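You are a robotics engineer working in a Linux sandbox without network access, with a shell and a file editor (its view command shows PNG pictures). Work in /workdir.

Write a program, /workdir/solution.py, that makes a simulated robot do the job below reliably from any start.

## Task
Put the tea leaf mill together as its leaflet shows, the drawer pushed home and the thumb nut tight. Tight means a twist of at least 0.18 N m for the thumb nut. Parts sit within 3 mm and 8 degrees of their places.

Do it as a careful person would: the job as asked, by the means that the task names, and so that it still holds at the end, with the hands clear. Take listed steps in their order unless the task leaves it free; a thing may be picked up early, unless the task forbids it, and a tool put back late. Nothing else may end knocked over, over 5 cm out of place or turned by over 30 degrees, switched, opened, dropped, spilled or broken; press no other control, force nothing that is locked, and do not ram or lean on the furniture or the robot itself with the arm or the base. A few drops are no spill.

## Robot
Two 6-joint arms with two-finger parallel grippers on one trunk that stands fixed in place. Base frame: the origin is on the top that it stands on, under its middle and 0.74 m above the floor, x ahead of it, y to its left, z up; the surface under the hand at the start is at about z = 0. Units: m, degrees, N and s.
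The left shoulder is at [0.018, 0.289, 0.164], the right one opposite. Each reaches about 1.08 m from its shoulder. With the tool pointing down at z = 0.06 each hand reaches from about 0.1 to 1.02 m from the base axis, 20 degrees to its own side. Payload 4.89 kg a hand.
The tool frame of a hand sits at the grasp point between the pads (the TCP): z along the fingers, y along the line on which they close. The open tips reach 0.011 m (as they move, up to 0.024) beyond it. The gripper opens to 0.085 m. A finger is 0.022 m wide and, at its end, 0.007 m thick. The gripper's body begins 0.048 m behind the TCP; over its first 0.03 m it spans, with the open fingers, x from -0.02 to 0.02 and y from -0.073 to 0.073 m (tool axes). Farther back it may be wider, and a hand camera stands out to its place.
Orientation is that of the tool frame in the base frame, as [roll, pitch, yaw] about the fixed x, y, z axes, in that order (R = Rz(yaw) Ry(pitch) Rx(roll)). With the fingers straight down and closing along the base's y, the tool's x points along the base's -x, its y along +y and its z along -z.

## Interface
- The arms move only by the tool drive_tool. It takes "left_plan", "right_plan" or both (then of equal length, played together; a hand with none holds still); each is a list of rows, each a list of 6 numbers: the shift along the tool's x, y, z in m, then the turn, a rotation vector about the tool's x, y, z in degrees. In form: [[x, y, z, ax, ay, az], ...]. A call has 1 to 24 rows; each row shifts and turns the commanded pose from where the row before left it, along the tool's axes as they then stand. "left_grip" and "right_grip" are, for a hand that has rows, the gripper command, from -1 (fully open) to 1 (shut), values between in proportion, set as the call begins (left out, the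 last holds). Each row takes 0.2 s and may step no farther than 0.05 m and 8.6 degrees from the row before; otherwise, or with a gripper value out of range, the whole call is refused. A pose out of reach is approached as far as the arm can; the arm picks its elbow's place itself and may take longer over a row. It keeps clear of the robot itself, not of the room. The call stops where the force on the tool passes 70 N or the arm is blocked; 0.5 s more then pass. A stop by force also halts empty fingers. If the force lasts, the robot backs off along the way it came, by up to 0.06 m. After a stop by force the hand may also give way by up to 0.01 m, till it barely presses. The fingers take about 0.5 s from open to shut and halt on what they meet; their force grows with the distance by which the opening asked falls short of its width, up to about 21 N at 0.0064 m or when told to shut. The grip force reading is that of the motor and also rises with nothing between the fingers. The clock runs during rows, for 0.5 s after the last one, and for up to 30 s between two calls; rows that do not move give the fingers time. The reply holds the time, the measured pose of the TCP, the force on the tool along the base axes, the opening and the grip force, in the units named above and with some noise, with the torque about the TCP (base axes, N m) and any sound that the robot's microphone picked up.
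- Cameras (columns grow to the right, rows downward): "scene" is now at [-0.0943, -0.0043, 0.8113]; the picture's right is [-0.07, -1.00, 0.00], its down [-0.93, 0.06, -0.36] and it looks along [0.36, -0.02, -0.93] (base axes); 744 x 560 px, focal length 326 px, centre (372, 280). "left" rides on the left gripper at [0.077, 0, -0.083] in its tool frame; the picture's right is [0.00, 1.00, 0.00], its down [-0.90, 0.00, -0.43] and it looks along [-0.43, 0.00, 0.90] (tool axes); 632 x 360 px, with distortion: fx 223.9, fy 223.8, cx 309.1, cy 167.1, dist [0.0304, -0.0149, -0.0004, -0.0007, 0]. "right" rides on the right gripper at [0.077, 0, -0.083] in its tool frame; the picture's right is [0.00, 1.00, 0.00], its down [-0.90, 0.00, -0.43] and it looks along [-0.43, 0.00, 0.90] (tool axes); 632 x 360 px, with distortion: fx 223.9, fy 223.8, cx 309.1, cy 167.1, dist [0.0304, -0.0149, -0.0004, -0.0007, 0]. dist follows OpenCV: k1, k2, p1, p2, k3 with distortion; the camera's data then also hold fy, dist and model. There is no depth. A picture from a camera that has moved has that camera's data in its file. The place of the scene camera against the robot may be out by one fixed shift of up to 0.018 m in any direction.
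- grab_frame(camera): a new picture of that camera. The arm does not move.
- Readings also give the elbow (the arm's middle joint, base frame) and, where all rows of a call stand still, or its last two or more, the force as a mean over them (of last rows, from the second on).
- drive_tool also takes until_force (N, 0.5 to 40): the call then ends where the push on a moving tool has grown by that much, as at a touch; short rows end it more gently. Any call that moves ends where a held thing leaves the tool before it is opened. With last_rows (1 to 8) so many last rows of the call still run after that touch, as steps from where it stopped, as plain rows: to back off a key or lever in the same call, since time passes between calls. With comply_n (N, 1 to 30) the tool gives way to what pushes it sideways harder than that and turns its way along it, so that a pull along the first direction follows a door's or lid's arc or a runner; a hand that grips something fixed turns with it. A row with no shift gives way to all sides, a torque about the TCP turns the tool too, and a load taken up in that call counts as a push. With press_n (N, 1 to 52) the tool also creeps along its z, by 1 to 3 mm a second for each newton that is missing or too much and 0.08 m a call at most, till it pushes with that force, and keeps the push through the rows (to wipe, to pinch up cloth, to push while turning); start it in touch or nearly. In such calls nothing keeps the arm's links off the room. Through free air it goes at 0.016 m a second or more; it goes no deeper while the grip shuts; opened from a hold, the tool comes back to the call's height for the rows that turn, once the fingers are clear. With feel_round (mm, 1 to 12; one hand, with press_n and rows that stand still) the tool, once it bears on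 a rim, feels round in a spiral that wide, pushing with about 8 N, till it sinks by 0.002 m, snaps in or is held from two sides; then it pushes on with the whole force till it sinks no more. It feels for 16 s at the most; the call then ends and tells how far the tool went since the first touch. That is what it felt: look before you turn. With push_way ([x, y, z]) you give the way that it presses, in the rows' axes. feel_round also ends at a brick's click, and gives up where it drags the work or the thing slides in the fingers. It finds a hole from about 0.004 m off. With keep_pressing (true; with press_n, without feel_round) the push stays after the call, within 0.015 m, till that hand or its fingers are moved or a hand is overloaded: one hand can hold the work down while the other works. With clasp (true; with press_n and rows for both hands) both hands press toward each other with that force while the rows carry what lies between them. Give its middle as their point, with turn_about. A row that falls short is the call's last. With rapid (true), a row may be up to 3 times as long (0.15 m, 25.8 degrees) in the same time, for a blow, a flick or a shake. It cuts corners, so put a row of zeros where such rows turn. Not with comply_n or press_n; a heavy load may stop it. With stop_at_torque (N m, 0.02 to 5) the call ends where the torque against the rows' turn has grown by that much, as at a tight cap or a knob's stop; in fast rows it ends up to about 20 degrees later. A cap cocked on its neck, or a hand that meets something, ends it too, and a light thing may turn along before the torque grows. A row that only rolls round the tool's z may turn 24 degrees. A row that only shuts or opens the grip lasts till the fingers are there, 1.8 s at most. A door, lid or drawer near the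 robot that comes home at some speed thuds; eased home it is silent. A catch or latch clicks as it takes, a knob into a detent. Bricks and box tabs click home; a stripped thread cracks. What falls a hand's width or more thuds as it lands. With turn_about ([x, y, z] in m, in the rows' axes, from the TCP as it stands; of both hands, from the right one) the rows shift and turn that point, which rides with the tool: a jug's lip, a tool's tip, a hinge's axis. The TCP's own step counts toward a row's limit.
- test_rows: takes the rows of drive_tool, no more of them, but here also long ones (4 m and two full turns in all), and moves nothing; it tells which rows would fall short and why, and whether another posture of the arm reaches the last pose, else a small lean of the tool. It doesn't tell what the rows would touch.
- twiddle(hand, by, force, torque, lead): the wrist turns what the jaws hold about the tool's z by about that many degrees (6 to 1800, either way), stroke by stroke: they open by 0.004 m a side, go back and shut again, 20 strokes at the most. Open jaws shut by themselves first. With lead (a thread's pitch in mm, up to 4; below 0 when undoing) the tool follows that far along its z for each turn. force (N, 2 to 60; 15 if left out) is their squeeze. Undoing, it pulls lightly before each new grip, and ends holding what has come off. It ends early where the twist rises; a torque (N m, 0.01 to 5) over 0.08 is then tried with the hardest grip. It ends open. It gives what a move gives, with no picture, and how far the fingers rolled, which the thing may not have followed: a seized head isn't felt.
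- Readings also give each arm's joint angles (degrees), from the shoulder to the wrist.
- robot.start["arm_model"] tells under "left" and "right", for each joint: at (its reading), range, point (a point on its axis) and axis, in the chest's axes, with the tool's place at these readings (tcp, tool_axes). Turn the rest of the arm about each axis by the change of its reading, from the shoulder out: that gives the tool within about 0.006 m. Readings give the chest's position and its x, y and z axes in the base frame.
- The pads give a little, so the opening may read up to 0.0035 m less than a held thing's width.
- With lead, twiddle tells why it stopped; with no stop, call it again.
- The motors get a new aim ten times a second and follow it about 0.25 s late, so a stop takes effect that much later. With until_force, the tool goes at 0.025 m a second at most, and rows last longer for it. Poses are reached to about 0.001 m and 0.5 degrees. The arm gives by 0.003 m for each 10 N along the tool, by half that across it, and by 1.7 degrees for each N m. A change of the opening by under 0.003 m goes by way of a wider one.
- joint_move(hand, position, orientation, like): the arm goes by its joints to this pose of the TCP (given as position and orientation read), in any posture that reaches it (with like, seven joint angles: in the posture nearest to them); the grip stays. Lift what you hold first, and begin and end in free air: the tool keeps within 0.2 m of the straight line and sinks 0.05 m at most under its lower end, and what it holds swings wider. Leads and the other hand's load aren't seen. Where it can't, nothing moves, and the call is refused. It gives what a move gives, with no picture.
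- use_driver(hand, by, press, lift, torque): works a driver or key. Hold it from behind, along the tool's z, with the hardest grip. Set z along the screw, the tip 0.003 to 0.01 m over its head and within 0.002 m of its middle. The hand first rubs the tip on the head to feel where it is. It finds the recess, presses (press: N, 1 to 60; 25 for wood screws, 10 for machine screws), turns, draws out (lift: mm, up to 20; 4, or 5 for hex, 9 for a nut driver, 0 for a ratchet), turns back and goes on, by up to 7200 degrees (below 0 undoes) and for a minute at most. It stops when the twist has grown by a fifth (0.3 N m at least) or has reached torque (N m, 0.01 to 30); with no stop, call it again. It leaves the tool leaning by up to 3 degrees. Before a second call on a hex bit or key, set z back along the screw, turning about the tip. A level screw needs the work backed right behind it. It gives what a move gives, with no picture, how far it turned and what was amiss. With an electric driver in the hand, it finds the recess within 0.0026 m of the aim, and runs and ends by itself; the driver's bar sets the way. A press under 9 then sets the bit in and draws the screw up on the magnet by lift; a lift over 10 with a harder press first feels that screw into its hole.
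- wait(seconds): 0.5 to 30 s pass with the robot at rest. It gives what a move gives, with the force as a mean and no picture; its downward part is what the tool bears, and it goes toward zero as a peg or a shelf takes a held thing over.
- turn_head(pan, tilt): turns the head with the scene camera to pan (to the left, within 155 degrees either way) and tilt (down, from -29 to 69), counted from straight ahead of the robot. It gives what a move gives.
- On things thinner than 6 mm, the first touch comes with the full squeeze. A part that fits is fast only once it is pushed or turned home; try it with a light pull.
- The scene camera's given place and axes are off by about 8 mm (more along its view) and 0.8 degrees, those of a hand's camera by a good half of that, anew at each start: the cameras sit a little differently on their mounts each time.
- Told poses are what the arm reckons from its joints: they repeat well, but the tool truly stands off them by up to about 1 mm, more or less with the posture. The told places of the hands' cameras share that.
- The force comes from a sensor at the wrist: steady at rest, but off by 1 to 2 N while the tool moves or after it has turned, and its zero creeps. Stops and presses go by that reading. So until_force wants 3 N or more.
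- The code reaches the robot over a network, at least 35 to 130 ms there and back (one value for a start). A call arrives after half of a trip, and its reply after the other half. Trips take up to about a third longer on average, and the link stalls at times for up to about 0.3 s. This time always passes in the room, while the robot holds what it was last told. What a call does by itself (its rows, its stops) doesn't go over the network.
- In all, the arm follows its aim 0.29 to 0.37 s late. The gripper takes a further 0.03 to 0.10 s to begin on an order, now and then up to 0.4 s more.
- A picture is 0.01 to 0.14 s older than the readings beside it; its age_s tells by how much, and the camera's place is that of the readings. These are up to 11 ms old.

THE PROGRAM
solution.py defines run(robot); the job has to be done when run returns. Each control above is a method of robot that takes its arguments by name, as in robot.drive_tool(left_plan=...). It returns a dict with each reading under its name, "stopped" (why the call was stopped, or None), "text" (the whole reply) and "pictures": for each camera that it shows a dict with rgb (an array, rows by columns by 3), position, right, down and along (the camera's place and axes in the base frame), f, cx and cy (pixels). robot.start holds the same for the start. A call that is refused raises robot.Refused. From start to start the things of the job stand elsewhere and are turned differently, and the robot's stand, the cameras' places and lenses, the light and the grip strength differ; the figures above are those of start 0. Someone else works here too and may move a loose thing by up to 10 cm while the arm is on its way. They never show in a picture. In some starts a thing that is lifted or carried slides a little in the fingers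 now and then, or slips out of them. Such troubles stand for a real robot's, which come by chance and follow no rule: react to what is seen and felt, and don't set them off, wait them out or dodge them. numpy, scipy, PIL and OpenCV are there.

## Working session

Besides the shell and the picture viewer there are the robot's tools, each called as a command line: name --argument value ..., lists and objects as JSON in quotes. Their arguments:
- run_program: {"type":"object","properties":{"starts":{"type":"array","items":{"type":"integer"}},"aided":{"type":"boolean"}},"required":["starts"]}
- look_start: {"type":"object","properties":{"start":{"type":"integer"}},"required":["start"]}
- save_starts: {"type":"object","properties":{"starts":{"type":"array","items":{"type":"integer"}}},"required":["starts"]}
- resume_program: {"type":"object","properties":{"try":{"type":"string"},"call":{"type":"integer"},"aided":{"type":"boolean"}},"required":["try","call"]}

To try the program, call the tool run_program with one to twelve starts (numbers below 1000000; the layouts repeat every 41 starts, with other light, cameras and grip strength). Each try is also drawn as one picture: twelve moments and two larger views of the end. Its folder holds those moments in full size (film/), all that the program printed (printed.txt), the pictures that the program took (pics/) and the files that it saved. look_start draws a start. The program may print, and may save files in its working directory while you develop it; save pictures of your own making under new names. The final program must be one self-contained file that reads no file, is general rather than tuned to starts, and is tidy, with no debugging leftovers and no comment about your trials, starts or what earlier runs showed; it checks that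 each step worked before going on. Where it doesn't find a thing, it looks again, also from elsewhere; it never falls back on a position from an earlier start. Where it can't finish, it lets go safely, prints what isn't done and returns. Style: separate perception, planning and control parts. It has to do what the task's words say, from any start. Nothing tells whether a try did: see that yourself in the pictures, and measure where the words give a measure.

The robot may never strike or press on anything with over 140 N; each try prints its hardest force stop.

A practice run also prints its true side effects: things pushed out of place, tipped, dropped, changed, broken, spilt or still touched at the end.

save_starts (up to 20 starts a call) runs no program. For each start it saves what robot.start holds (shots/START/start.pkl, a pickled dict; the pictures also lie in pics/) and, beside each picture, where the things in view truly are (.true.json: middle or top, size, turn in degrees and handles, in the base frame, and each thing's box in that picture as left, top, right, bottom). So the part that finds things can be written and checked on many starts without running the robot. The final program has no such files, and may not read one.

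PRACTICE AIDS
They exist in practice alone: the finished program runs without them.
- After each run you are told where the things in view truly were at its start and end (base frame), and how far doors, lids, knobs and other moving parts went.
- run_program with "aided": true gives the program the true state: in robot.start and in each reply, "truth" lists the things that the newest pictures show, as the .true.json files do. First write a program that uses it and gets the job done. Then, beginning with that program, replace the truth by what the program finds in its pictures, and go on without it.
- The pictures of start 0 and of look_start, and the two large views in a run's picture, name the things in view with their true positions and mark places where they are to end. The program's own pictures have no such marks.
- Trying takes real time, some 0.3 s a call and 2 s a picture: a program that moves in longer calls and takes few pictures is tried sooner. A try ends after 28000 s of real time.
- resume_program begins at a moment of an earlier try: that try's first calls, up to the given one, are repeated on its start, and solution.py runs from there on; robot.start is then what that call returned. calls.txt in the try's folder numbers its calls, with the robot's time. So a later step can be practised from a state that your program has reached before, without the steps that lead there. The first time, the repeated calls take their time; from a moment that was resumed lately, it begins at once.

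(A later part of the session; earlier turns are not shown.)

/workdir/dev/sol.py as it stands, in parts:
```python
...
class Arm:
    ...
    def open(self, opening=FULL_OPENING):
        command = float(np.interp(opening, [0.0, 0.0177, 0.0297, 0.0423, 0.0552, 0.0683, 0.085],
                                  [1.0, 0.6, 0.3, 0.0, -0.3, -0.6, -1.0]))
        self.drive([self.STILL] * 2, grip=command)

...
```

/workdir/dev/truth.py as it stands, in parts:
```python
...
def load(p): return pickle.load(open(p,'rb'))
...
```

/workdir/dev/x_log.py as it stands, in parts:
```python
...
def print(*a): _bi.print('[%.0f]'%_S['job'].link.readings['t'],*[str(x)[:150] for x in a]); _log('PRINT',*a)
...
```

```bash
cd /workdir && cat dev/build.py dev/x_log.py dev/lg.py dev/ed.py dev/data.py dev/show.py; ls dev; ls runs
```

```text
import sys,glob
parts=sorted(glob.glob('/workdir/src/[a-z]_*.py'))
src=''.join(open(p).read() for p in parts)
open('/workdir/dev/sol.py','w').write(src)
if len(sys.argv)>1:
    extra=''.join('\n\n'+open(a).read() for a in sys.argv[1:] if a!='final')
    open('/workdir/solution.py','w').write(src+extra)
# ---- development logging ----
import pickle as _pk, time as _tm, traceback as _tb, builtins as _bi, os as _os
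_BY={p.name:p for p in STEPS}; _BY['leaflet']=LEAFLET; _BY['leaf mill base']=MILL
_LOG=open('log.txt','w'); _S=dict(T={},n=0,job=None,t0=_tm.time())
def _log(*a): _bi.print(*a,file=_LOG,flush=True)
def print(*a): _bi.print('[%.0f]'%_S['job'].link.readings['t'],*[str(x)[:150] for x in a]); _log('PRINT',*a)
def _true(th):
    c=np.array(th['centre']); n=th['name']; F=Frame.upright(c[0],c[1],th['foot_top_z'][0],th['yaw'])
    if n=='leaflet': return Frame.upright(c[0],c[1],0,th['yaw']+90)*Frame((-0.0965,0,0))
    return F*Frame({'powder drawer':(0,0.0105,0),'mill crank':(-0.0365,0,0)}.get(n,(0,0,0)))
def _tw(F): return np.r_[F.p*1000,Rotation.from_matrix(F.R).as_rotvec(degrees=True)].round(1).tolist()
def _plain(F): return (F.p,F.R)
class _Robot:
    def __init__(s,r): s._r=r; s.start=r.start; s.Refused=r.Refused; s.calls=0
    def __getattr__(s,name):
        def f(**k):
            r=getattr(s._r,name)(**k); s.calls+=1; job=_S['job']
            for th in r.get('truth') or []: _S['T'][th['name']]=th
            if name=='grab_frame':
                _S['n']+=1; w=job.world; side=k['camera']; m=job.eyes.mounts[side]; ld=w.loads.get(side)
                _pk.dump(dict(side=side,pic=dict(r['pictures'][side]),last={a:b for a,b in job.link.readings.items() if a not in('pictures','truth')},truth=r.get('truth'),known=dict(_S['T']),mount=m and _plain(m),camera=_plain(job.eyes.cameras[side]),
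                    places={t.name:_plain(p) for t,p in w.places.items()},fitted=[t.name for t in w.fitted],table=w.table,
                    load=ld and (ld.part.name,_plain(ld.in_tool),ld.hold.width,ld.taken and _plain(ld.taken),ld.looked and _plain(ld.looked)),step=_S.get('step')),open('v%03d.pkl'%_S['n'],'wb'))
                _log('  #%d picture v%03d %s'%(s.calls,_S['n'],side))
            elif 'right_position' in r:
                side=k.get('hand') or ('left' if 'left_plan' in k else 'right'); job.link.readings=r; a=job.hands.arms[side]
                _log('  #%d t%.1f %s %s %d rows %s'%(s.calls,r['t'],name,side[0],len(k.get(side+'_plan',())),{x:(y if not isinstance(y,float) else round(y,2)) for x,y in k.items() if not x.endswith('plan') and x not in('push_way','hand')} or ''),
                     (a.state*[1e3,1e3,1e3,1,1]).round(1).tolist(),'F',r[side+'_force'],'M',r[side+'_moment'],'o',r[side+'_opening'],(r['stopped'] or '')[:200],
                     {x:y for x,y in r.items() if not x.startswith(('left','right','chest','head')) and x not in('t','text','stopped','truth','pictures')} or '')
                if name=='twiddle' or 'feel_round' in k: _log('     TEXT',' | '.join(l for l in r['text'].split('\n') if not l.startswith(('left','right','chest','head')))[:600])
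            return r
        return f
def _trace(cls,name):
    f=getattr(cls,name)
    def g(self,*a,**k):
        t=_tm.process_time(); _S['step']=name
        _log('>>',name,*[x.name if isinstance(x,Thing) else x.part.name if isinstance(x,Load) else '%s %s score %.3f'%(x.side,(x.way[-1]*[1e3,1e3,1e3,1,1]).round(0).tolist(),x.score) if isinstance(x,Choice) else x if isinstance(x,str) else '' for x in a])
        return f(self,*a,**k)
    setattr(cls,name,g)
for _c,_ns in ((Job,'take park turn_mill put_on tighten slide_in push_home check stand_up retake'),(Eyes,'survey seek calibrate find_front')):
    for _n in _ns.split():
        if hasattr(_c,_n): _trace(_c,_n)
_take_in=take_in
def take_in(world,view,*a,**k):
    shown=_take_in(world,view,*a,**k); out=[]
    if _S.get('quiet'): return shown
    for t,b in shown.items():
        th=_S['T'].get(t.name); e=''
        if th: e=' e%s'%((b.place.p-_true(th).p)[:2]*1000).round(1).tolist()+('' if t.round else ' y%.1f'%wrap(b.place.yaw-th['yaw']))+(' TILT%d'%th['tilt'] if th['tilt']>3 else '')
        else: e=' @%s'%(b.place.p[:2]*1000).round(0).tolist()+('' if t.round else ' y%.0f'%b.place.yaw)
        out.append('%s c%.2f s%.2f v%.1f%s'%(t.name.split()[-1],b.colour,b.support,b.share,e))
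    _log('     shown:',' | '.join(out),'; missing',[t.name.split()[-1] for t in SEARCH_ORDER if world.loose(t) and t not in world.places]); return shown
_follow=follow_load
def follow_load(view,load,*a):
    first=load.looked is None; b=_follow(view,load,*a); th=_S['T'].get(load.part.name); P=view.hand*load.in_tool
    _log('     load:','FIRST' if first else '','s%.2f'%b.support,'slip',np.array(_tw(load.pads.inverse()*load.slip*load.pads))[[0,2,4]].tolist(),th and 'true-used %s tilt %s/%.0f'%(((np.array(th['centre'])-P(load.part.middle))*1000).round(1).tolist(),th['tilt'],P.lean)); return b
_seat=seat_check
def seat_check(view,world,part):
    r=_seat(view,world,part); th=_S['T'].get(part.name); m=_S['T'].get(MILL.name)
    _log('     seat:',part.name,'s%.2f n%d'%(r[0].support,r[0].points),_tw(r[1]),th and m and 'true %s tilt %s'%(_tw((_true(m)*Frame(part.seat)).inverse()*_true(th)),th['tilt'])); return r
_front=front_of
def front_of(signs):
    r=_front(signs); _log('     front',r,[' '.join('%d:%.1f/%.2f'%(k,*x) for k,x in enumerate(s) if x[0]) for s in signs]); return r
_cal=calibrate
def calibrate(world,views):
    _S['quiet']=True; r=_cal(world,views); _S['quiet']=False; _log('     MOUNT',r and _tw(r))
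    for v in views: take_in(world,v)
    return r
_leaf=find_leaflet
def find_leaflet(views):
    r=_leaf(views); th=_S['T'].get('leaflet'); _log('     LEAFLET',r and _tw(r),r and th and _tw(_true(th).inverse()*r),'wall',_S['job'].world.wall,_S['job'].world.table.round(3).tolist()); return r
_init=Job.__init__
def _job_init(self,robot): _S['job']=self; _init(self,robot)
Job.__init__=_job_init
_run=run
def run(robot):
    for th in robot.start.get('truth') or []: _S['T'][th['name']]=th
    r=_Robot(robot)
    try: _run(r)
    except Exception: _bi.print(_tb.format_exc()[-1500:]); _log(_tb.format_exc())
    print('end; calls %d pictures %d real %.0f s cpu %.0f s'%(r.calls,_S['n'],_tm.time()-_S['t0'],_tm.process_time()))
import sys,re
# lg.py run from_t to_t [width]: compact log
f,a,b=sys.argv[1],float(sys.argv[2]),float(sys.argv[3]); w=int(sys.argv[4]) if len(sys.argv)>4 else 200; t=0
keep=sys.argv[5].split(',') if len(sys.argv)>5 else None
for l in open('runs/%s/log.txt'%f):
    m=re.match(r'  #\d+ t([\d.]+)',l)
    if m: t=float(m.group(1))
    if a<=t<=b:
        l=re.sub(r' M \[[^]]*\]','',l.rstrip()).replace('drive_tool ','').replace('right_','').replace('left_','').replace(', ',' ').replace(' ; missing []','').replace("'","").replace('the commanded pose is now the measured one','')
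        if keep and 'shown:' in l: l='     shown: '+' | '.join(x for x in l[12:].split(' | ') if x.split()[0:1] and x.split()[0] in keep)+(' ;'+l.split(';')[-1] if 'missing' in l else '')
        l=re.sub(r'seen-vs-used \[[^]]*\] ','',l); l=re.sub(r'stopped in row (\d+) \(\w+ hand\): ',r'STOP\1 ',l).replace('the force on the tool changed by as much as was asked','force').replace('until_force','uf')
        if 'picture' in l: print(l.split()[2],end=' '); continue
        print(l.strip()[:w])
def sub(p,pairs):
    s=open(p).read()
    for a,b in pairs:
        assert s.count(a)==1,(p,a,s.count(a))
        s=s.replace(a,b)
    open(p,'w').write(s)
def cut(p,a,b,new):
    s=open(p).read(); i=s.index(a); j=s.index(b,i) if b else len(s); open(p,'w').write(s[:i]+new+s[j:])
from truth import *
from mont import mont
import glob,os
_m=load('/workdir/shots/0/start.pkl'); LINK={h:Linkage(_m['arm_model'][h],np.array(_m['chest position'])) for h in SIDES}
class _L: pass
_l=_L(); _l.readings=_m; NOMINAL=Frame(CAMERA_IN_TOOL,(Arm(_l,'right',LINK['right']).frame.inverse()*camera_frame(_m['pictures']['right'])).R)
def view_of(f,offset=None):
    d=load(f); side=d.get('side','right'); l=_L(); l.readings=d['last']; arms={h:Arm(l,h,LINK[h]) for h in SIDES}
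    caps=[*MAST,*arm_capsules(LINK[side],arms[side].state)[:6],*arm_capsules(LINK[OTHER[side]],arms[OTHER[side]].state)]
    v=View(d['pic'],arms[side].frame,arms[side].opening,Frame(*d['camera']) if 'camera' in d else NOMINAL,caps,offset); v.side=side; v.name=f[5:-4]
    T={**d.get('known',{}),**{t['name']:t for t in d['truth'] or []}}
    v.truth={BYNAME[n]:true_place(t) for n,t in T.items()}; v.raw={BYNAME[n]:t for n,t in T.items()}; v.inview=[BYNAME[t['name']] for t in d['truth'] or []]
    return v
RUNS=sorted(glob.glob('runs/014_*'),key=lambda p:int(p.split('start')[1]))
def bgr(v,g=0.7): return (255*(v.rgb[...,::-1]/255.)**g).astype(np.uint8).copy()
def crop(v,shape,place,others=(),size=300,pad=12,dots=True,tag=''):
    P,N=outline(v,Body(shape,place),[Body(shape,place),*others],2.0); uv=v.project(place(P)); all_=v.project(place(shape.vertices))
    c=(all_.min(0)+all_.max(0))/2; r=(all_.max(0)-all_.min(0)).max()/2+pad; k=size/(2*r)
    A=np.array([[k,0,size/2-k*c[0]],[0,k,size/2-k*c[1]]]); im=cv2.warpAffine(bgr(v),A,(size,size),flags=cv2.INTER_CUBIC)
    if len(P) and dots:
        o,s=edges_near(v,uv,N,1.5)
        for p,oo,ss in zip(uv@A[:,:2].T+A[:,2],o,s): cv2.circle(im,tuple(int(round(x)) for x in p),1,(0,255,0) if ss>2.5 and abs(oo)<.9 else (0,0,255),-1)
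    cv2.putText(im,tag,(3,12),0,0.4,(0,255,255),1)
    return im
def tw(F): return np.r_[F.p*1000,Rotation.from_matrix(F.R).as_rotvec(degrees=True)]
def logged(f):
    """view + world as the program had them"""
    d=load(f); m=d['mount'] and Frame(*d['mount']); v=view_of(f,m)
    W=World(); W.table=d['table']; W.fitted=tuple(BYNAME[n] for n in d['fitted'])
    for n,p in d['places'].items(): W.put(BYNAME[n],Frame(*p))
    v.step=d['step']; v.load=None
    if d['load']:
        part=BYNAME[d['load'][0]]; v.load=W.loads[v.side]=Load(part,Hold((0,0,0),d['load'][2],()),Frame(*d['load'][1]))
    return v,W

def recal(run,side='right'):
    fs=[f for f in sorted(glob.glob(run+'/v*.pkl')) if load(f)['step']=='calibrate' and load(f)['side']==side][:4]
    vs=[logged(f) for f in fs]
    return calibrate(vs[-1][1],[v for v,_ in vs])
import sys,pickle,glob,cv2
from mont import mont
k=float(sys.argv[1]); cols=int(sys.argv[2])
fs=[f for a in sys.argv[3:] for f in sorted(glob.glob(a))]
ims=[]
for f in fs:
    im=cv2.resize(pickle.load(open(f,'rb'))['pic']['rgb'][...,::-1],None,fx=k,fy=k,interpolation=cv2.INTER_AREA if k<1 else cv2.INTER_CUBIC).copy()
    cv2.putText(im,f[5:-4],(4,14),0,0.45,(0,255,255),1); ims.append(im)
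mont(ims,cols)
build.py
bundle.py
colours.pkl
crops.py
data.py
dims.pkl
ed.py
edges.json
edges.py
feas.py
fingers.py
fit0.py
fit_mill.py
fit_parts.py
fit_parts2.py
fmt.py
geo.py
gold.pkl
kin0.py
lg.py
m_dbg.py
m_dbg2.py
mast.py
mill_fit.pkl
mock.py
mont.py
off.pkl
probe_an.py
rect.py
show.py
sol.py
stats0.py
t_cal.py
t_close.py
t_col.py
t_err.py
t_find.py
t_hold.py
t_kin.py
t_leaf.py
truth.py
x2.py
x_aid.py
x_c1.py
x_c2.py
x_common.py
x_e1.py
x_e2.py
x_e3.py
x_e4.py
x_log.py
x_probe.py
002_start1
004_start0
005_start0
006_start0
007_start0
008_start2
009_start17
010_start17
010_start25
010_start32
011_start16
011_start17
012_start16
012_start17
013_start17
014_start1
014_start10
014_start12
014_start16
014_start18
014_start2
014_start28
014_start3
014_start4
014_start5
014_start7
014_start9
015_start9
016_start28
017_start0
017_start17
017_start25
018_start13
018_start17
018_start26
018_start8
019_start13
019_start26
019_start38
019_start8
```

```bash
cd /workdir && cat runs/019_start26/printed.txt | head -40; grep -n "Setback" runs/019_start26/log.txt | head -5; grep -n "" runs/019_start26/log.txt | sed -n '/Setback/{=;q}'
```

```text
[31] Setback: the mill has moved
[58] Setback: the arm fell short
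[60] Setback: the arm fell short
[61] Setback: the arm fell short
[64] Setback: the arm fell short
[66] Setback: the arm fell short
[68] Setback: the arm fell short
[70] Setback: the arm fell short
[72] Setback: the arm fell short
[74] Setback: the arm fell short
[76] Setback: the arm fell short
[78] Setback: the arm fell short
[80] Setback: the arm fell short
[82] Setback: the arm fell short
[84] Setback: the arm fell short
[86] Setback: the arm fell short
[87] Setback: the arm fell short
[89] Setback: the arm fell short
[91] Setback: the arm fell short
[94] Setback: the arm fell short
[94] Not done: powder drawer, burr cone, burr ring, copper hopper, hopper lid, mill crank, thumb nut
[94] end; calls 43 pictures 11 real 157 s cpu 40 s
27:PRINT Setback: the mill has moved
52:PRINT Setback: the arm fell short
55:PRINT Setback: the arm fell short
58:PRINT Setback: the arm fell short
61:PRINT Setback: the arm fell short
27
```

```bash
cd /workdir && cat runs/019_start13/printed.txt | head -40; cat runs/019_start8/printed.txt | head -40; cat runs/019_start38/printed.txt
```

```text
[170] drawer 0 1 {} met False went [-0.2, 29.2, -0.4] [0.0, -0.0] mill [0.0, 0.0, 0.0] F [0.3, -0.4, -0.9] 3.5s
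[180] drawer 0 1 {'comply_n': 1.5} met False went [-0.1, 29.6, -0.3] [0.1, 0.1] mill [0.0, 0.0, 0.0] F [0.3, -0.3, -0.2] 4.0s
[190] drawer 2 1 {} met False went [-0.6, 28.9, -0.4] [0.5, 0.2] mill [0.0, 0.0, 0.0] F [-3.7, -2.1, -0.3] 3.8s
[200] drawer 2 1 {'comply_n': 1.5} met False went [-0.5, 29.8, 0.2] [0.5, -0.3] mill [1.0, 0.3, 0.0] F [-3.4, -1.7, 0.0] 3.8s
[209] drawer 0 -1 {} met False went [0.6, 28.9, 1.0] [-0.0, -0.0] mill [0.0, 0.0, 0.0] F [-0.6, -1.1, 3.2] 3.1s
[219] drawer 0 -1 {'comply_n': 1.5} met False went [-0.0, 29.8, 0.9] [-0.0, -0.1] mill [-0.3, 4.1, 1.0] F [0.1, -0.5, 0.0] 3.8s
[229] drawer 0 3.5 {} met False went [0.3, 28.9, -1.2] [-0.1, 0.5] mill [-1.1, 17.4, 0.0] F [0.3, -5.1, -4.2] 3.6s
[232] Setback: the leaf mill base has moved
[332] cone 0 0 {} met False short [-0.3, -0.1, 0.6, 0.1, -0.1] mill [0.0, 0.0, 0.0] F [0.2, 0.1, -0.6] 3.9s
[342] cone 0 0 {'comply_n': 1.5} met False short [0.0, 0.2, 0.2, 0.1, -0.1] mill [0.0, 0.0, 0.0] F [-0.1, -0.1, 0.0] 4.1s
[350] cone 1.2 0 {} met True short [-0.7, -0.1, 31.9, -0.4, -0.2] mill [0.0, 0.0, 0.0] F [-0.6, -0.3, -0.8] 3.0s
[360] cone 1.2 0 {'comply_n': 1.5} met False short [-0.6, -0.1, 0.5, 0.1, -0.2] mill [0.0, 0.0, 0.0] F [-0.4, -0.1, -0.2] 4.0s
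[370] cone 0 -2 {} met False short [0.1, 1.2, 1.3, -0.1, -0.2] mill [0.0, 0.0, 0.0] F [0.3, 2.6, 1.1] 4.2s
[381] cone 0 -2 {'comply_n': 1.5} met False short [-0.3, 2.0, 0.9, -0.2, 0.0] mill [0.0, 0.0, 0.0] F [-0.1, 0.1, -0.1] 4.1s
[390] cone -2 2 {} met True short [0.5, -0.7, 32.4, 0.2, -0.2] mill [0.0, 0.0, 0.0] F [2.9, 0.3, -1.4] 2.9s
[398] cone -2 2 {'comply_n': 1.5} met True short [1.1, -1.1, 31.5, 0.1, 0.3] mill [0.0, 0.0, 0.0] F [1.2, -1.7, -1.7] 2.7s
[506] Setback: stopped in row 11 (right hand): the held thing left the tool; the commanded pose is now the measured one
[557] Setback: the arm fell short
[609] Setback: the arm fell short
[662] Setback: the arm fell short
[715] Setback: the arm fell short
[767] Setback: the arm fell short
[816] Setback: the copper hopper is not where it was
[881] Setback: the copper hopper is not where it was
[946] Setback: the copper hopper is not where it was
[977] Setback: the copper hopper is not where it was
[1042] Setback: the copper hopper is not where it was
[1107] Setback: the copper hopper is not where it was
[1172] Setback: the copper hopper is not where it was
[1237] Setback: the copper hopper is not where it was
[1303] Setback: the copper hopper is not where it was
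[1368] Setback: the copper hopper is not where it was
[1434] Setback: the copper hopper is not where it was
[1500] Setback: the copper hopper is not where it was
[1567] Setback: the copper hopper is not where it was
[1634] Setback: the copper hopper is not where it was
[1634] Not done: copper hopper, hopper lid, mill crank, thumb nut
[1634] end; calls 742 pictures 290 real 2277 s cpu 233 s
[66] Setback: stopped in row 9 (right hand): the held thing left the tool; the commanded pose is now the measured one
[117] drawer 0 1 {} met False went [-0.6, 29.8, -0.2] [0.0, -0.4] mill [0.0, 0.0, 0.0] F [0.1, 0.1, -0.6] 3.5s
[126] drawer 0 1 {'comply_n': 1.5} met False went [-0.1, 30.1, -0.1] [0.1, -0.2] mill [0.0, 0.0, 0.0] F [0.1, -0.2, 0.2] 3.6s
[135] drawer 2 1 {} met False went [-0.2, 29.9, 0.4] [0.3, -0.1] mill [1.0, 0.2, 1.0] F [-2.6, -1.1, -0.9] 3.4s
[144] drawer 2 1 {'comply_n': 1.5} met False went [-0.4, 29.3, 0.5] [-0.1, -0.0] mill [0.8, 1.2, 0.0] F [-2.3, -1.0, 0.1] 3.3s
[153] drawer 0 -1 {} met False went [-0.1, 28.5, 1.2] [-0.1, 0.3] mill [0.0, 17.3, 0.0] F [-0.1, -5.9, -0.4] 3.3s
[162] drawer 0 -1 {'comply_n': 1.5} met False went [-0.2, 28.9, 0.6] [-0.1, 0.5] mill [0.0, 0.0, 0.0] F [0.1, -4.0, -0.5] 3.6s
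[171] drawer 0 3.5 {} met False went [-0.5, 29.6, -0.6] [-0.2, 0.3] mill [0.0, 0.0, 0.0] F [-0.1, -1.7, -1.3] 3.4s
[175] Setback: the leaf mill base has moved
[259] cone 0 0 {} met False short [0.2, 0.0, -0.0, -0.3, 0.1] mill [0.0, 0.0, 0.0] F [2.9, -1.6, 0.8] 3.7s
[269] cone 0 0 {'comply_n': 1.5} met False short [0.3, -0.0, -0.5, -0.2, -0.0] mill [0.0, 0.0, 0.0] F [0.3, -0.2, 0.2] 3.9s
[279] cone 1.2 0 {} met False short [-0.2, 0.2, -0.1, 0.1, 0.1] mill [0.0, 0.0, 0.0] F [0.3, -0.3, -0.1] 3.9s
[288] cone 1.2 0 {'comply_n': 1.5} met False short [-0.4, 0.1, -0.2, 0.1, 0.2] mill [0.0, 0.0, 0.0] F [0.0, -0.1, 0.1] 3.9s
[298] cone 0 -2 {} met False short [0.3, 1.2, 0.6, -0.4, 0.2] mill [0.0, 0.0, 0.0] F [1.2, 3.0, 1.1] 3.9s
[306] cone 0 -2 {'comply_n': 1.5} met True short [0.8, 0.4, 31.0, 0.1, 0.2] mill [0.0, 0.0, 0.0] F [1.0, 1.6, -1.3] 2.6s
[313] cone -2 2 {} met True short [0.6, -1.4, 30.4, 0.1, -0.1] mill [-1.0, 1.0, 0.0] F [0.5, 0.1, -1.0] 2.8s
[321] cone -2 2 {'comply_n': 1.5} met True short [0.9, -1.5, 29.8, 0.2, 0.0] mill [0.0, 0.0, 0.0] F [0.9, -1.3, -1.3] 2.8s
[569] Setback: the thumb nut does not get tight
[634] Setback: the thumb nut is not to be found
[698] Setback: the thumb nut is not to be found
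[762] Setback: the thumb nut is not to be found
[827] Setback: the thumb nut is not to be found
[845] Setback: the thumb nut cannot be reached
[845] Setback: the thumb nut cannot be reached
[845] Setback: the thumb nut cannot be reached
[845] Setback: the thumb nut cannot be reached
[845] Setback: the thumb nut cannot be reached
[845] Setback: the thumb nut cannot be reached
[845] Setback: the thumb nut cannot be reached
[845] Setback: the thumb nut cannot be reached
[845] Setback: the thumb nut cannot be reached
[845] Setback: the thumb nut cannot be reached
[845] Setback: the thumb nut cannot be reached
[845] Setback: the thumb nut cannot be reached
[845] Setback: the thumb nut cannot be reached
[845] Setback: the thumb nut cannot be reached
[845] Setback: the thumb nut cannot be reached
[845] Not done: thumb nut
[845] end; calls 392 pictures 153 real 1464 s cpu 139 s
[114] drawer 0 1 {} met False went [0.5, 29.1, -0.3] [-0.3, 0.1] mill [0.0, 0.0, 0.0] F [-0.6, -1.3, -0.7] 3.2s
[123] drawer 0 1 {'comply_n': 1.5} met False went [-0.2, 30.1, 0.1] [0.1, 0.3] mill [0.0, 0.0, 0.0] F [-0.1, -0.7, 0.9] 3.3s
[132] drawer 2 1 {} met False went [0.1, 29.6, 0.2] [0.2, -0.2] mill [0.0, 0.0, 0.0] F [-3.0, -1.1, 0.2] 3.4s
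[140] drawer 2 1 {'comply_n': 1.5} met False went [-1.1, 30.4, 0.0] [-0.3, -0.2] mill [0.9, 0.4, 1.0] F [-1.3, -1.0, 0.4] 3.3s
[150] drawer 0 -1 {} met True went [-0.1, 23.8, 0.6] [-0.2, 0.3] mill [0.5, 16.1, 0.0] F [-0.6, -0.7, -0.8] 3.8s
[159] drawer 0 -1 {'comply_n': 1.5} met False went [-0.1, 28.3, 0.5] [0.1, 0.8] mill [-0.3, 0.9, 0.0] F [0.8, -6.5, 1.4] 3.4s
[168] drawer 0 3.5 {} met False went [0.5, 29.9, -1.2] [-0.3, 0.2] mill [0.0, 0.0, 0.0] F [-0.6, -0.6, -2.9] 3.6s
[178] drawer 0 3.5 {'comply_n': 1.5} met False went [-0.5, 30.5, -1.4] [0.3, 0.1] mill [0.0, 0.0, 0.0] F [1.1, -0.9, -2.6] 3.6s
[188] drawer -2 -0.5 {} met False went [-0.3, 28.3, 0.1] [0.3, 0.4] mill [0.0, 0.0, 0.0] F [0.0, -5.6, -0.7] 3.7s
[197] drawer -2 -0.5 {'comply_n': 1.5} met False went [0.2, 28.5, -0.3] [0.1, 0.1] mill [0.0, 0.0, 0.0] F [1.0, -6.1, 0.0] 3.4s
[204] Setback: the leaf mill base has moved
[280] cone 0 0 {} met False short [0.3, -0.1, 0.2, 0.0, -0.1] mill [0.0, 0.0, 0.0] F [-0.3, 0.4, -1.1] 4.0s
[291] cone 0 0 {'comply_n': 1.5} met False short [0.0, -0.4, 0.4, 0.1, 0.2] mill [0.0, 0.0, 0.0] F [0.4, 0.0, -0.6] 4.0s
[302] cone 1.2 0 {} met False short [-0.3, 0.1, 1.1, 0.2, -0.3] mill [0.0, 0.0, 0.0] F [-2.3, -3.7, 2.6] 4.4s
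[312] cone 1.2 0 {'comply_n': 1.5} met False short [-0.7, -0.6, 0.5, 0.6, -0.7] mill [0.0, 0.0, 0.0] F [0.4, -0.1, -0.4] 3.9s
[323] cone 0 -2 {} met False short [0.2, 0.6, 0.1, -0.1, -0.1] mill [0.0, 0.0, 0.0] F [0.3, 0.7, -0.6] 4.1s
[333] cone 0 -2 {'comply_n': 1.5} met False short [-0.0, 1.0, 0.4, 0.0, 0.3] mill [0.0, 0.0, 0.0] F [-0.3, 0.0, -0.2] 4.0s
[344] cone -2 2 {} met False short [1.2, -1.4, 1.6, 0.0, 0.5] mill [-1.0, 0.0, 0.0] F [4.2, -4.3, 1.9] 4.3s
[354] cone -2 2 {'comply_n': 1.5} met True short [0.8, -1.3, 30.7, -0.0, 0.0] mill [0.0, 0.0, 0.0] F [0.0, 0.3, -0.4] 3.1s
[770] end; calls 300 pictures 112 real 1450 s cpu 104 s
```

```bash
cd /workdir && sed -n 36,62p runs/019_start26/log.txt | cut -c1-260; echo; python3 dev/lg.py 019_start13 500 560 220 | head -60; head -30 runs/019_start26/calls.txt | cut -c1-200
```

```text
  #22 picture v010 right
     shown: base c0.67 s0.91 v1.0 e[-1.9, -5.4] y-90.2 | drawer c0.96 s0.81 v1.0 e[-3.2, -4.2] y0.3 | ring c0.63 s0.85 v1.0 e[-1.4, -2.0] | crank c0.92 s0.92 v0.2 e[-1.7, -7.1] y-0.9 ; missing []
  #23 t46.4 drive_tool r 13 rows  [181.4, 101.2, 263.7, -102.5, 18.9] F [7.8, 0.5, -3.3] M [-0.17, 1.04, -0.29] o 0.0851  
  #24 picture v011 right
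     shown: base c0.69 s0.90 v1.0 e[-5.3, 1.0] y-90.2 | drawer c0.96 s0.88 v0.9 e[-5.2, 2.6] y-0.2 | hopper c0.76 s0.86 v0.7 e[-3.4, -1.3] | lid c0.82 s0.96 v1.0 e[-3.5, 0.9] | crank c0.85 s0.89 v0.8 e[-4.9, -0.6] y-0.7 | nut c0.97 s0.98 v1.0 e[-3.2, 1.2] ; mi
     MOUNT [4.6, 0.7, 3.8, 0.2, 0.2, -0.1]
     shown: base c0.64 s0.99 v1.0 e[0.1, 0.0] y-90.0 | drawer c0.96 s0.89 v1.0 e[-0.0, 1.1] y0.6 | lid c0.96 s0.88 v1.0 e[0.9, 0.5] | ring c0.58 s0.85 v1.0 e[0.3, 1.8] | crank c0.92 s0.91 v1.0 e[0.2, -0.4] y-0.0 | nut c0.91 s1.00 v0.3 e[0.2, 0.6] ; missing []
     shown: base c0.53 s0.91 v1.0 e[0.7, 0.7] y-89.9 | drawer c0.68 s0.87 v0.7 e[0.1, 1.7] y0.6 | hopper c0.76 s0.84 v1.0 e[1.3, 0.6] | lid c0.87 s0.92 v1.0 e[1.0, 0.6] | crank c0.95 s0.93 v0.6 e[1.1, -0.1] y-0.3 | cone c0.51 s0.89 v1.0 e[0.6, -1.1] | nut c0.7
     shown: base c0.68 s0.93 v1.0 e[0.5, -0.4] y-90.1 | drawer c0.96 s0.81 v1.0 e[-0.5, 0.7] y0.4 | lid c0.99 s0.94 v0.4 e[0.5, 0.4] | ring c0.63 s0.89 v1.0 e[-0.1, 1.6] | crank c0.96 s0.98 v0.6 e[0.8, -0.4] y-0.0 ; missing []
     shown: base c0.69 s0.91 v1.0 e[0.1, -0.4] y-90.0 | drawer c0.97 s0.90 v0.9 e[0.1, 0.6] y0.2 | hopper c0.76 s0.82 v1.0 e[0.8, -0.7] | lid c0.82 s0.95 v1.0 e[1.1, 0.8] | crank c0.84 s0.89 v0.8 e[1.2, -0.2] y-0.6 | nut c0.96 s0.98 v1.0 e[0.4, -0.2] ; missing
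>> find_front 
     front 1 ['', '0:1.1/0.07 3:1.2/0.13', '', '2:1.1/0.09']
     front 1 ['', '0:1.1/0.07 3:1.2/0.13', '', '2:1.1/0.09']
     front 1 ['', '0:1.1/0.07 3:1.2/0.13', '', '2:1.1/0.09']
>> take right [73.0, 142.0, 28.0, 101.0, 0.0] score 0.006 powder drawer
  #25 t57.9 drive_tool l 10 rows  [492.9, 473.2, 498.1, 22.6, -4.7] F [1.6, -1.1, -1.7] M [0.17, 0.26, -0.02] o 0.0851  
PRINT Setback: the arm fell short
>> take right [73.0, 142.0, 28.0, 101.0, 0.0] score 0.007 powder drawer
  #26 t59.6 drive_tool r 11 rows  [181.7, 101.1, 263.4, -102.4, 18.9] F [8.0, 0.9, -3.8] M [-0.29, 1.08, -0.3] o 0.0851  
PRINT Setback: the arm fell short
>> take right [73.0, 142.0, 28.0, 101.0, 0.0] score 0.006 powder drawer
  #27 t61.3 drive_tool l 4 rows  [492.7, 472.9, 497.9, 22.5, -4.6] F [1.3, -1.3, -1.7] M [0.19, 0.22, 0.0] o 0.0851  
PRINT Setback: the arm fell short
>> take right [73.0, 142.0, 28.0, 101.0, 0.0] score 0.006 powder drawer
  #28 t63.6 drive_tool l 4 rows  [492.7, 472.9, 497.9, 22.5, -4.6] F [1.4, -1.4, -1.8] M [0.21, 0.23, 0.0] o 0.0851  
PRINT Setback: the arm fell short
>> take right [73.0, 142.0, 28.0, 101.0, 0.0] score 0.006 powder drawer

#220 t500.5 r 11 rows {uf: 5.0} [266.4 -362.0 48.3 44.9 -32.0] F [0.2 0.3 -0.1] o 0.082
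#221 t502.1 r 3 rows {grip: 1.0} [266.3 -361.9 48.5 45.2 -31.8] F [-0.1 -0.1 -0.3] o 0.0572
v085 load: FIRST s1.00 slip [0.0 0.0 0.0] true-used [-0.8 -0.6 -0.0] tilt 0/0
shown:
#223 t506.3 r 11 rows  [292.4 -336.5 224.1 44.9 -32.0] F [-0.2 0.1 -0.7] o 0.0 STOP11 the held thing left the tool;  {heard: thud STOP11 the held thing left the tool; }
PRINT Setback: STOP11 the held thing left the tool;
>> seek copper hopper
#224 t508.8 r 8 rows  [272.6 -365.5 260.0 -0.0 -10.8] F [-0.1 1.5 -0.8] o 0.0
v086 shown: base c0.61 s0.78 v0.7 e[0.1 3.6] y-0.5 | lid c0.89 s0.88 v1.0 e[0.4 1.5] | crank c0.86 s0.94 v1.0 e[0.7 -0.2] y-0.3 | nut c0.95 s0.92 v1.0 e[-0.2 0.6] ; missing [hopper]
#226 t513.8 r 17 rows  [285.4 -404.3 257.7 119.8 1.1] F [0.2 -0.9 0.2] o 0.0
v087 shown: crank c0.70 s0.80 v0.7 e[1.6 1.0] y0.7 ; missing [hopper]
#228 t520.0 r 24 rows  [285.9 -342.5 256.5 -71.8 1.1] F [-0.8 3.0 -1.6] o 0.0
#229 t522.1 r 7 rows  [285.0 -326.6 256.6 -119.8 0.9] F [-1.0 4.0 -2.3] o 0.0
v088 shown: crank c0.96 s0.90 v1.0 e[0.4 0.1] y0.3 | nut c0.95 s0.84 v0.9 e[-0.8 0.1] ; missing [hopper]
#231 t526.6 r 16 rows  [262.7 0.0 317.2 0.0 -4.1] F [-0.5 1.0 -1.4] o 0.0
v089 shown: base c0.60 s0.89 v1.0 e[0.4 0.2] y-0.5 | lid c0.96 s0.96 v1.0 e[0.1 0.4] | crank c0.75 s0.88 v1.0 e[1.4 -0.6] y0.6 | nut c0.69 s0.92 v1.0 e[0.3 -0.2] ; missing [hopper]
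#233 t530.3 r 12 rows  [294.1 -313.0 317.1 -81.7 -4.0] F [-0.8 3.9 -1.8] o 0.0
v090 shown: crank c0.95 s0.94 v1.0 e[0.7 0.5] y0.1 ; missing [hopper]
#235 t534.5 r 15 rows  [284.2 225.4 294.1 -98.5 -33.9] F [-0.1 3.4 -1.3] o 0.0
v091 shown:  ; missing [hopper]
#237 t536.9 r 5 rows  [260.5 145.5 286.4 -71.4 -45.4] F [0.2 2.9 -0.8] o 0.0
#238 t541.4 r 19 rows  [248.1 125.5 264.8 64.6 -0.2] F [0.1 0.1 -0.2] o 0.0
#239 t545.4 r 16 rows  [118.1 0.5 317.8 179.7 -3.9] F [0.3 -1.5 0.5] o 0.0
v092 shown: base c0.58 s0.91 v1.0 e[-0.1 0.7] y-0.3 | lid c0.85 s1.00 v0.2 e[-0.9 1.5] | crank c0.54 s0.91 v0.5 e[1.0 0.6] y0.8 | nut c0.25 s0.87 v1.0 e[-0.2 0.5] ; missing [hopper]
#241 t550.0 r 16 rows  [135.5 -237.0 294.2 64.0 -33.9] F [-0.2 -0.4 -0.4] o 0.0
v093 shown:  ; missing [hopper]
#243 t555.4 r 20 rows  [95.4 189.2 427.4 -84.0 -33.6] F [0.0 2.9 -1.3] o 0.0
v094 shown:  ; missing [hopper]
#245 t556.9 r 9 rows  [126.2 166.7 412.2 -78.1 -29.1] F [-0.4 3.0 -1.1] o 0.0
PRINT Setback: the arm fell short
>> seek copper hopper
1 1.7 s drive_tool
2 3.4 s drive_tool
3 5.9 s drive_tool
4 6.0 s grab_frame
5 8.0 s drive_tool
6 8.0 s grab_frame
7 10.0 s drive_tool
8 10.1 s grab_frame
9 12.3 s drive_tool
10 12.4 s grab_frame
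11 22.0 s drive_tool
12 22.1 s grab_frame
13 26.0 s drive_tool
14 26.2 s grab_frame
15 30.9 s drive_tool
16 31.0 s grab_frame
17 33.4 s drive_tool
18 33.5 s grab_frame
19 37.4 s drive_tool
20 37.5 s grab_frame
21 42.3 s drive_tool
22 42.4 s grab_frame
23 46.4 s drive_tool
24 46.5 s grab_frame
25 57.9 s drive_tool
26 59.6 s drive_tool
27 61.3 s drive_tool
28 63.6 s drive_tool
29 65.5 s drive_tool
30 67.7 s drive_tool
```

```bash
cd /workdir && cat dev/x_e3.py | head -60; cat dev/x_e2.py | head -40; cat dev/truth.py; cat dev/mock.py; python3 - <<'E'
import pickle
d=pickle.load(open('/workdir/shots/26/start.pkl','rb'))
print(d['arm_model'])
d=pickle.load(open('/workdir/runs/019_start26/v011.pkl','rb'))
print(d['last']['text'])
E
```

```text
def run(robot):
    np.set_printoptions(suppress=True,precision=2,linewidth=200)
    L=Lab(robot); a=L.arms['right']; l=L.arms['left']
    L.go(l,[0.5,0.32,0.45,0,0])
    C=[a.frame]; cur=[a.state]
    def go(states,**k):
        F=[C[0]]+[tool_frame(s) for s in states]; st=[p.inverse()*q for p,q in zip(F,F[1:])]
        a.drive([[*map(float,s.p),*map(float,Rotation.from_matrix(s.R).as_rotvec(degrees=True))] for s in st],**k); C[0]=F[-1]; cur[0]=np.array(states[-1])
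        return err()
    def err():
        m=a.frame; return np.r_[(m.p-C[0].p)*1000,Rotation.from_matrix(m.R@C[0].R.T).as_rotvec(degrees=True)]
    rng=np.random.default_rng(0); out={}
    for i in range(7):
        g=np.array([rng.uniform(.22,.33),rng.uniform(-.15,.1),0.32,rng.uniform(20,120),rng.choice([0,-32])])
        rec=lambda k,e: out.setdefault(k,[]).append(e)
        rec('long',go(between(cur[0],g,0.04,8)[1:])); rec('still',go([g,g]))
        for d in (0.001,0.002,0.004,0.008):
            g=shifted(g,[*rng.normal(0,0.0005,2),-d]); rec('step%g'%d,go([g]))
        S=between(g,shifted(g,-UP*0.03),0.005)[1:]; rec('feel',go(S,until_force=10)); g=S[-1]; rec('feel still',go([g,g]))
        S=between(g,shifted(g,-UP*0.012),0.002)[1:]; rec('slow',go(S)); g=S[-1]
        g2=shifted(g,[0.0005,0,0]); rec('updown',go([shifted(g2,UP*0.004),g2]))
        rec('turn',go([g2+[0,0,0,2,2],g2]))
    for k,v in out.items():
        v=np.array(v); print('%-11s'%k,'mean',v.mean(0),'sd',v.std(0),'max',np.abs(v).max(0))
    pickle.dump(out,open('err.pkl','wb'))
def run(robot):
    np.set_printoptions(suppress=True)
    L=Lab(robot); W=L.world; W.wall=0.52; a=L.arms['right']; l=L.arms['left']
    L.go(l,[0.5,0.32,0.45,0,0]); M='leaf mill base'
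    want={-98:180,-55:30}[round(W.mill.p[1]*1000)]; tilt={180:0,30:-32}[want]
    turn=wrap(want-W.mill.yaw)
    g=a.linkage.unwound([*W.mill.p[:2],0.135,45-turn/2,0])
    L.go(a,shifted(g,UP*0.08)); L.shot('right'); g[:2]=W.mill.p[:2]; a.open(0.04); a.move(shifted(g,UP*0.08)); a.move(g); L.brief(a,'at spindle'); L.shot('right','spindle'); a.shut(); L.brief(a,'shut')
    a.move(shifted(g,UP*0.011)); L.link.call('wait',seconds=0.5); L.brief(a,'lifted'); print(a.reading('mean force')); L.shot('right'); L.tell(M)
    a.move(shifted(g,UP*0.006)+[0,0,0,turn,0]); L.brief(a,'turned'); L.shot('right'); L.tell(M)
    a.move(shifted(g,-UP*0.004)+[0,0,0,turn,0],0.003); L.brief(a,'set'); a.open(0.04); a.move(shifted(a.state,UP*0.08)); L.shot('right'); L.tell(M)
    part=DRAWER; gy=90 if tilt==0 else -90
    for k in range(2):
        P=W.loose[part]; g=a.linkage.unwound(grip_state(part,P,P.yaw+gy,tilt)); print('gap',L.space(a,0.085).gaps([g,shifted(g,UP*0.09)],True,(part,)))
        L.go(a,shifted(g,UP*0.09)); L.shot('right','drawer_hover')
    a.open(); a.move(shifted(g,UP*0.035)); a.feel(g[:3]-a.state[:3]); L.shot('right','drawer_down'); a.shut(); L.brief(a,'shut'); held=a.frame.inverse()*P
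    a.move(shifted(g,UP*0.09)); L.shot('right','drawer_held'); L.tell(part.name); del W.loose[part]
    out=W.mill*Frame((0,-0.1,0.0145)); g=a.linkage.unwound(grip_state(part,out,out.yaw+gy,tilt)); inward=W.mill.R[:,1]
    print('gap',L.space(a,0.056,(part,held)).gaps([g,shifted(g,UP*0.09),shifted(g,inward*0.05)],True,(part,)),g)
    L.go(a,shifted(g,UP*0.12),(part,held)); L.shot('right','drawer_over'); L.tell(part.name); a.move(shifted(g,UP*0.02)); a.feel(g[:3]-a.state[:3]); L.shot('right','drawer_front'); L.tell(part.name,M)
    a.feel(inward*0.05); L.brief(a,'in'); L.shot('right','drawer_half'); L.tell(part.name,M)
    a.open(0.072); L.shot('right'); L.tell(part.name)
    a.move(shifted(g,-inward*(0.003 if not tilt else 0.008))); a.shut(); L.shot('right','drawer_push0'); L.tell(part.name)
    for f in (3,5):
        a.feel(inward*0.06,f); L.brief(a,'push'); print(np.round(W.mill.local(a.state[:3])*1000,1)); L.shot('right','drawer_push%d'%f); L.tell(part.name,M)
    a.move(shifted(a.state,-inward*0.015)); a.open(); a.move(shifted(a.state,UP*0.1)); L.shot('right','drawer_done'); L.tell(part.name,M)
from sol import *
import pickle,json
np.set_printoptions(suppress=True,precision=3,linewidth=200)
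def load(p): return pickle.load(open(p,'rb'))
BYNAME={p.name:p for p in STEPS}; BYNAME['leaflet']=LEAFLET; BYNAME['leaf mill base']=MILL
def true_place(th):
    c=np.array(th['centre']); n=th['name']
    F=Frame.upright(c[0],c[1],th['foot_top_z'][0],th['yaw'])
    if n=='leaflet': return Frame.upright(c[0],c[1],0,th['yaw']+90)*Frame((-0.0965,0,0))
    if n=='powder drawer': return F*Frame((0,0.0105,0))
    if n=='mill crank': return F*Frame((-0.0365,0,0))
    return F
def true_world(things):
    w=World()
    for th in things: w.places[BYNAME[th['name']]]=true_place(th)
    return w
def shot_things(s):
    T={}
    for c in('scene','left','right'):
        for th in json.load(open(f'/workdir/shots/{s}/pics/000_{c}.true.json'))['things']: T[th['name']]=th
    return list(T.values())
EDGES={int(k):min((0.5,0.55,0.6,0.7),key=lambda e:abs(e-v)) for k,v in json.load(open('/workdir/dev/edges.json')).items()}; EDGES[18]=0.7
def setup(s):
    d=load(f'/workdir/shots/{s}/start.pkl'); w=true_world(shot_things(s)); w.wall=EDGES[s]+0.02
    L={h:Linkage(d['arm_model'][h],np.array(d['chest position'])) for h in('left','right')}
    S={'left':np.array([0.68,0.29,0.45,0,0]),'right':np.array([0.68,-0.29,0.45,0,0])}
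    return w,Planner(w,L,S.get),S
"""Kinematic mock: runs Job with perfect perception, to test the planning."""
import sol
from truth import *
import sys,time,traceback
class Refused(Exception): pass
class Robot:
    Refused=Refused
    def __init__(s,n,seed):
        d=load(f'/workdir/shots/{n}/start.pkl'); s.r=d; s.start=s.r; s.T=true_world(shot_things(n)).places; s.wall=EDGES[n]+0.02; s.t=0; s.calls=0
        s.rng=np.random.default_rng(seed*100+n); s.seed=seed; s.held=None; s.ev=[]
        for t in SEARCH_ORDER:
            if t not in s.T: s.T[t]=Frame.upright(0.4,-0.4); s.ev.append('made-up '+t.name)
    def shove(s,t):
        for _ in range(200):
            P=s.T[t]; Q=Frame.upright(*(P.p+heading(s.rng.uniform(0,360))*s.rng.uniform(.05,.1)),P.yaw+s.rng.uniform(-15,15)); pts=Q(t.shape.vertices)
            if min(thing_distance(o,p.local(pts)).min() for o,p in s.T.items() if o is not t)>0.02 and pts[:,0].min()>0.06 and pts[:,1].max()<s.wall-.06 and min(np.linalg.norm((pts-(0.018,y,0))[:,:2],axis=1).min() for y in(-.289,.289))>.1: s.T[t]=Q; s.ev.append('shove '+t.name.split()[-1]); return
    def frame(s,h): return Frame(s.r[h+'_position'],Rotation.from_euler('xyz',s.r[h+'_orientation'],degrees=True).as_matrix())
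    def drive_tool(s,**k):
        h='left' if 'left_plan' in k else 'right'; F=s.frame(h); s.calls+=1
        for row in k[h+'_plan']:
            assert np.linalg.norm(row[:3])<=.05 and np.linalg.norm(row[3:])<=8.6,row
            F=F*Frame(row[:3],Rotation.from_rotvec(row[3:],degrees=True).as_matrix())
        s.t+=.7+.2*len(k[h+'_plan']); s.r=dict(s.r); s.r[h+'_position']=F.p; s.r[h+'_orientation']=Rotation.from_matrix(F.R).as_euler('xyz',degrees=True); s.r['stopped']=None
        if s.held and s.held[0]==h: s.T[s.held[1]]=F*s.held[2]
        if h+'_grip' in k:
            g=k[h+'_grip']; s.r[h+'_opening']=float(np.interp(-g,[-1,-.6,-.3,0,.3,.6,1],[0.0,0.0177,0.0297,0.0423,0.0552,0.0683,0.085]))
            if g==1 and s.want: t,w=s.want; s.want=None; s.held=(h,t,F.inverse()*s.T[t]); s.r[h+'_opening']=w
            elif g<1 and s.held:
                t=s.held[1]; s.held=None; s.T[t]=Frame.upright(*s.T[t].p[:2],0,s.T[t].yaw)
        return s.r
    def twiddle(s,**k): return {**s.r,'stopped':'torque asked'}
class V:
    def __init__(s,frame): s.frame=frame
    def table_bounds(s): return np.array([[-.09,-.55],[.73,R.wall-.02]])
def _view(self,side): return V(self.hands.arms[side].frame*Frame(CAMERA_IN_TOOL,np.array([[0,1,0],[-.9,0,-.43],[-.43,0,.9]]).T))
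def _take_in(world,view,held=()):
    shown={}
    def inview(t,P): q=view.frame.local(P(t.shape.samples[0])); return np.mean((q[:,2]>0)&(abs(q[:,0]/q[:,2])<1.3)&(abs(q[:,1]/q[:,2]-.06)<.8))>.3
    for t in filter(world.loose,SEARCH_ORDER):
        if inview(t,R.T[t]): world.put(t,R.T[t]); shown[t]=Body(t.shape,R.T[t])
        elif t in world.places and inview(t,world.places[t]): del world.places[t]
    return shown
sol.Eyes.view=_view; sol.take_in=_take_in; sol.follow_load=lambda v,l,o:None; sol.calibrate=lambda w,v:Frame(); sol.slot_signs=lambda v,m:0; sol.front_of=lambda s:0
sol.find_leaflet=lambda v:R.T[LEAFLET]; sol.seat_check=lambda v,w,p:(Body(p.shape,w.seat(p),support=1,points=100,colour=1,share=1),Frame())
sol.print=lambda *a:R.ev.append('!'+' '.join(map(str,a)).replace('Setback: ',''))
def wrapm(cls,name,f):
    g=getattr(cls,name)
    def h(self,*a,**k): f(self,*a,**k); return g(self,*a,**k)
    setattr(cls,name,h)
def _take(self,c,l):
    R.want=(l.part,l.hold.width)
    if R.seed and l.part is R.when: R.when=None; R.shove(R.what)
    if c.side=='left' or not l.for_fitting or c.way[0][2]<.2 or c.rest[3]*LINKS[OTHER[c.side]].side<-10 and abs(c.rest-self.hands.arms[OTHER[c.side]].state).max()>.01: R.ev.append('%s:%s%s%s%s'%(l.part.name.split()[-1],c.side[0],'' if l.for_fitting else ' relay',' low' if c.way[0][2]<.2 else '',' rest%d'%c.rest[3] if c.rest[3]*LINKS[OTHER[c.side]].side<-10 else ''))
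def _turn(self,c): R.want=(MILL,.01); R.ev.append('turn %s %d'%(c.side[0],c.way[-1][3]-c.way[0][3]))
wrapm(Job,'take',_take); wrapm(Job,'turn_mill',_turn)
wrapm(Eyes,'seek',lambda s,t:R.ev.append('seek '+t.name.split()[-1]))
_m=load('/workdir/shots/0/start.pkl'); LINKS={h:Linkage(_m['arm_model'][h],np.array(_m['chest position'])) for h in SIDES}
def one(n,seed):
    global R
    R=Robot(n,seed); R.want=None; R.when=STEPS[R.rng.integers(7)] if R.rng.random()<.5 else DRAWER; R.what=MILL if R.rng.random()<.6 else R.when; t0=time.time()
    try: sol.run(R)
    except Exception: R.ev.append(traceback.format_exc()[-900:])
    print(n,'t%.0f c%d cpu%.0f'%(R.t,R.calls,time.time()-t0),' | '.join(k if len(g)==1 else '%s x%d'%(k,len(g)) for k,g in((k,list(g)) for k,g in itertools.groupby(R.ev))),flush=True)
if __name__=='__main__':
    seed=int(sys.argv[1])
    for n in (range(sys.argv[2]=='odd',40,2) if sys.argv[2] in('odd','even') else map(int,sys.argv[2:])): one(n,seed)
{'left': {'at': [-14.84, 7.36, 0.0, 91.43, 98.76, 89.99, -14.85], 'range': [[-170.0, 170.0], [-95.0, 112.0], [0.0, 0.0], [2.0, 164.0], [-66.0, 273.0], [-170.0, 170.0], [-175.0, 175.0]], 'point': [[0.06, 0.42, 0.0], [0.0953, 0.2866, 0.0], [0.0953, 0.2866, 0.0], [0.1144, 0.4272, 0.4215], [0.4889, 0.5264, 0.3617], [0.5214, 0.4036, 0.3617], [0.618, 0.4292, 0.2616]], 'axis': [[0.0, 0.0, -1.0], [-0.2561, 0.9666, 0.0], [0.0, 0.0, 0.0], [-0.2561, 0.9666, 0.0], [0.2561, -0.9666, 0.0], [0.9666, 0.2561, -0.0005], [0.0004, 0.0004, 1.0]], 'slides': [False, False, False, False, False, False, False], 'tcp': [0.618, 0.4292, 0.1196], 'tool_axes': [[-1.0, 0.0001, 0.0004], [0.0001, 1.0, -0.0004], [-0.0004, -0.0004, -1.0]]}, 'right': {'at': [15.04, 5.64, 0.0, 88.59, 94.34, 89.92, 15.09], 'range': [[-170.0, 170.0], [-95.0, 112.0], [0.0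, 0.0], [2.0, 164.0], [-66.0, 273.0], [-170.0, 170.0], [-175.0, 175.0]], 'point': [[0.06, -0.42, 0.0], [0.0242, -0.2867, 0.0], [0.0242, -0.2867, 0.0], [0.0985, -0.4024, 0.423], [0.4761, -0.301, 0.3941], [0.4431, -0.1783, 0.3941], [0.5398, -0.1522, 0.2942]], 'axis': [[0.0, 0.0, 1.0], [-0.2595, 0.9657, 0.0], [0.0, 0.0, 0.0], [-0.2595, 0.9657, 0.0], [0.2595, -0.9657, 0.0], [-0.9657, -0.2595, -0.0018], [0.0014, 0.0018, -1.0]], 'slides': [False, False, False, False, False, False, False], 'tcp': [0.54, -0.1519, 0.1522], 'tool_axes': [[-1.0, 0.0009, -0.0014], [0.0009, 1.0, 0.0018], [0.0014, 0.0018, -1.0]]}}
t: 46.4
left_position: [0.3353, 0.2504, 0.49]
left_orientation: [-179.7, -19.9, -179.9]
left_force: [1.1, -0.8, -0.2]
left_moment: [0.08, 0.12, -0.02]
left_opening: 0.0851
left_gripper_force: 0.0
left_joint angles: [5.4, -10.2, 0.0, 74.7, 44.6, 87.8, 5.1]
left_elbow: [-0.0162, 0.4201, 0.5819]
right_position: [0.1814, 0.1012, 0.2637]
right_orientation: [180.0, 18.9, 77.5]
right_force: [7.8, 0.5, -3.3]
right_moment: [-0.17, 1.04, -0.29]
right_opening: 0.0851
right_gripper_force: 0.0
right_joint angles: [64.3, 15.6, 0.0, 81.5, 78.8, 94.2, 167.5]
right_elbow: [0.103, -0.3141, 0.573]
right joints allow a turn about the tool's z of: [0.0, -340.0]
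chest position: [-0.0, -0.0001, 0.164]
chest axes: [[1.0, 0.0, 0.0], [0.0, 1.0, 0.0], [0.0, 0.0, 1.0]]
head pan, tilt: [12.0, 63.5]
```

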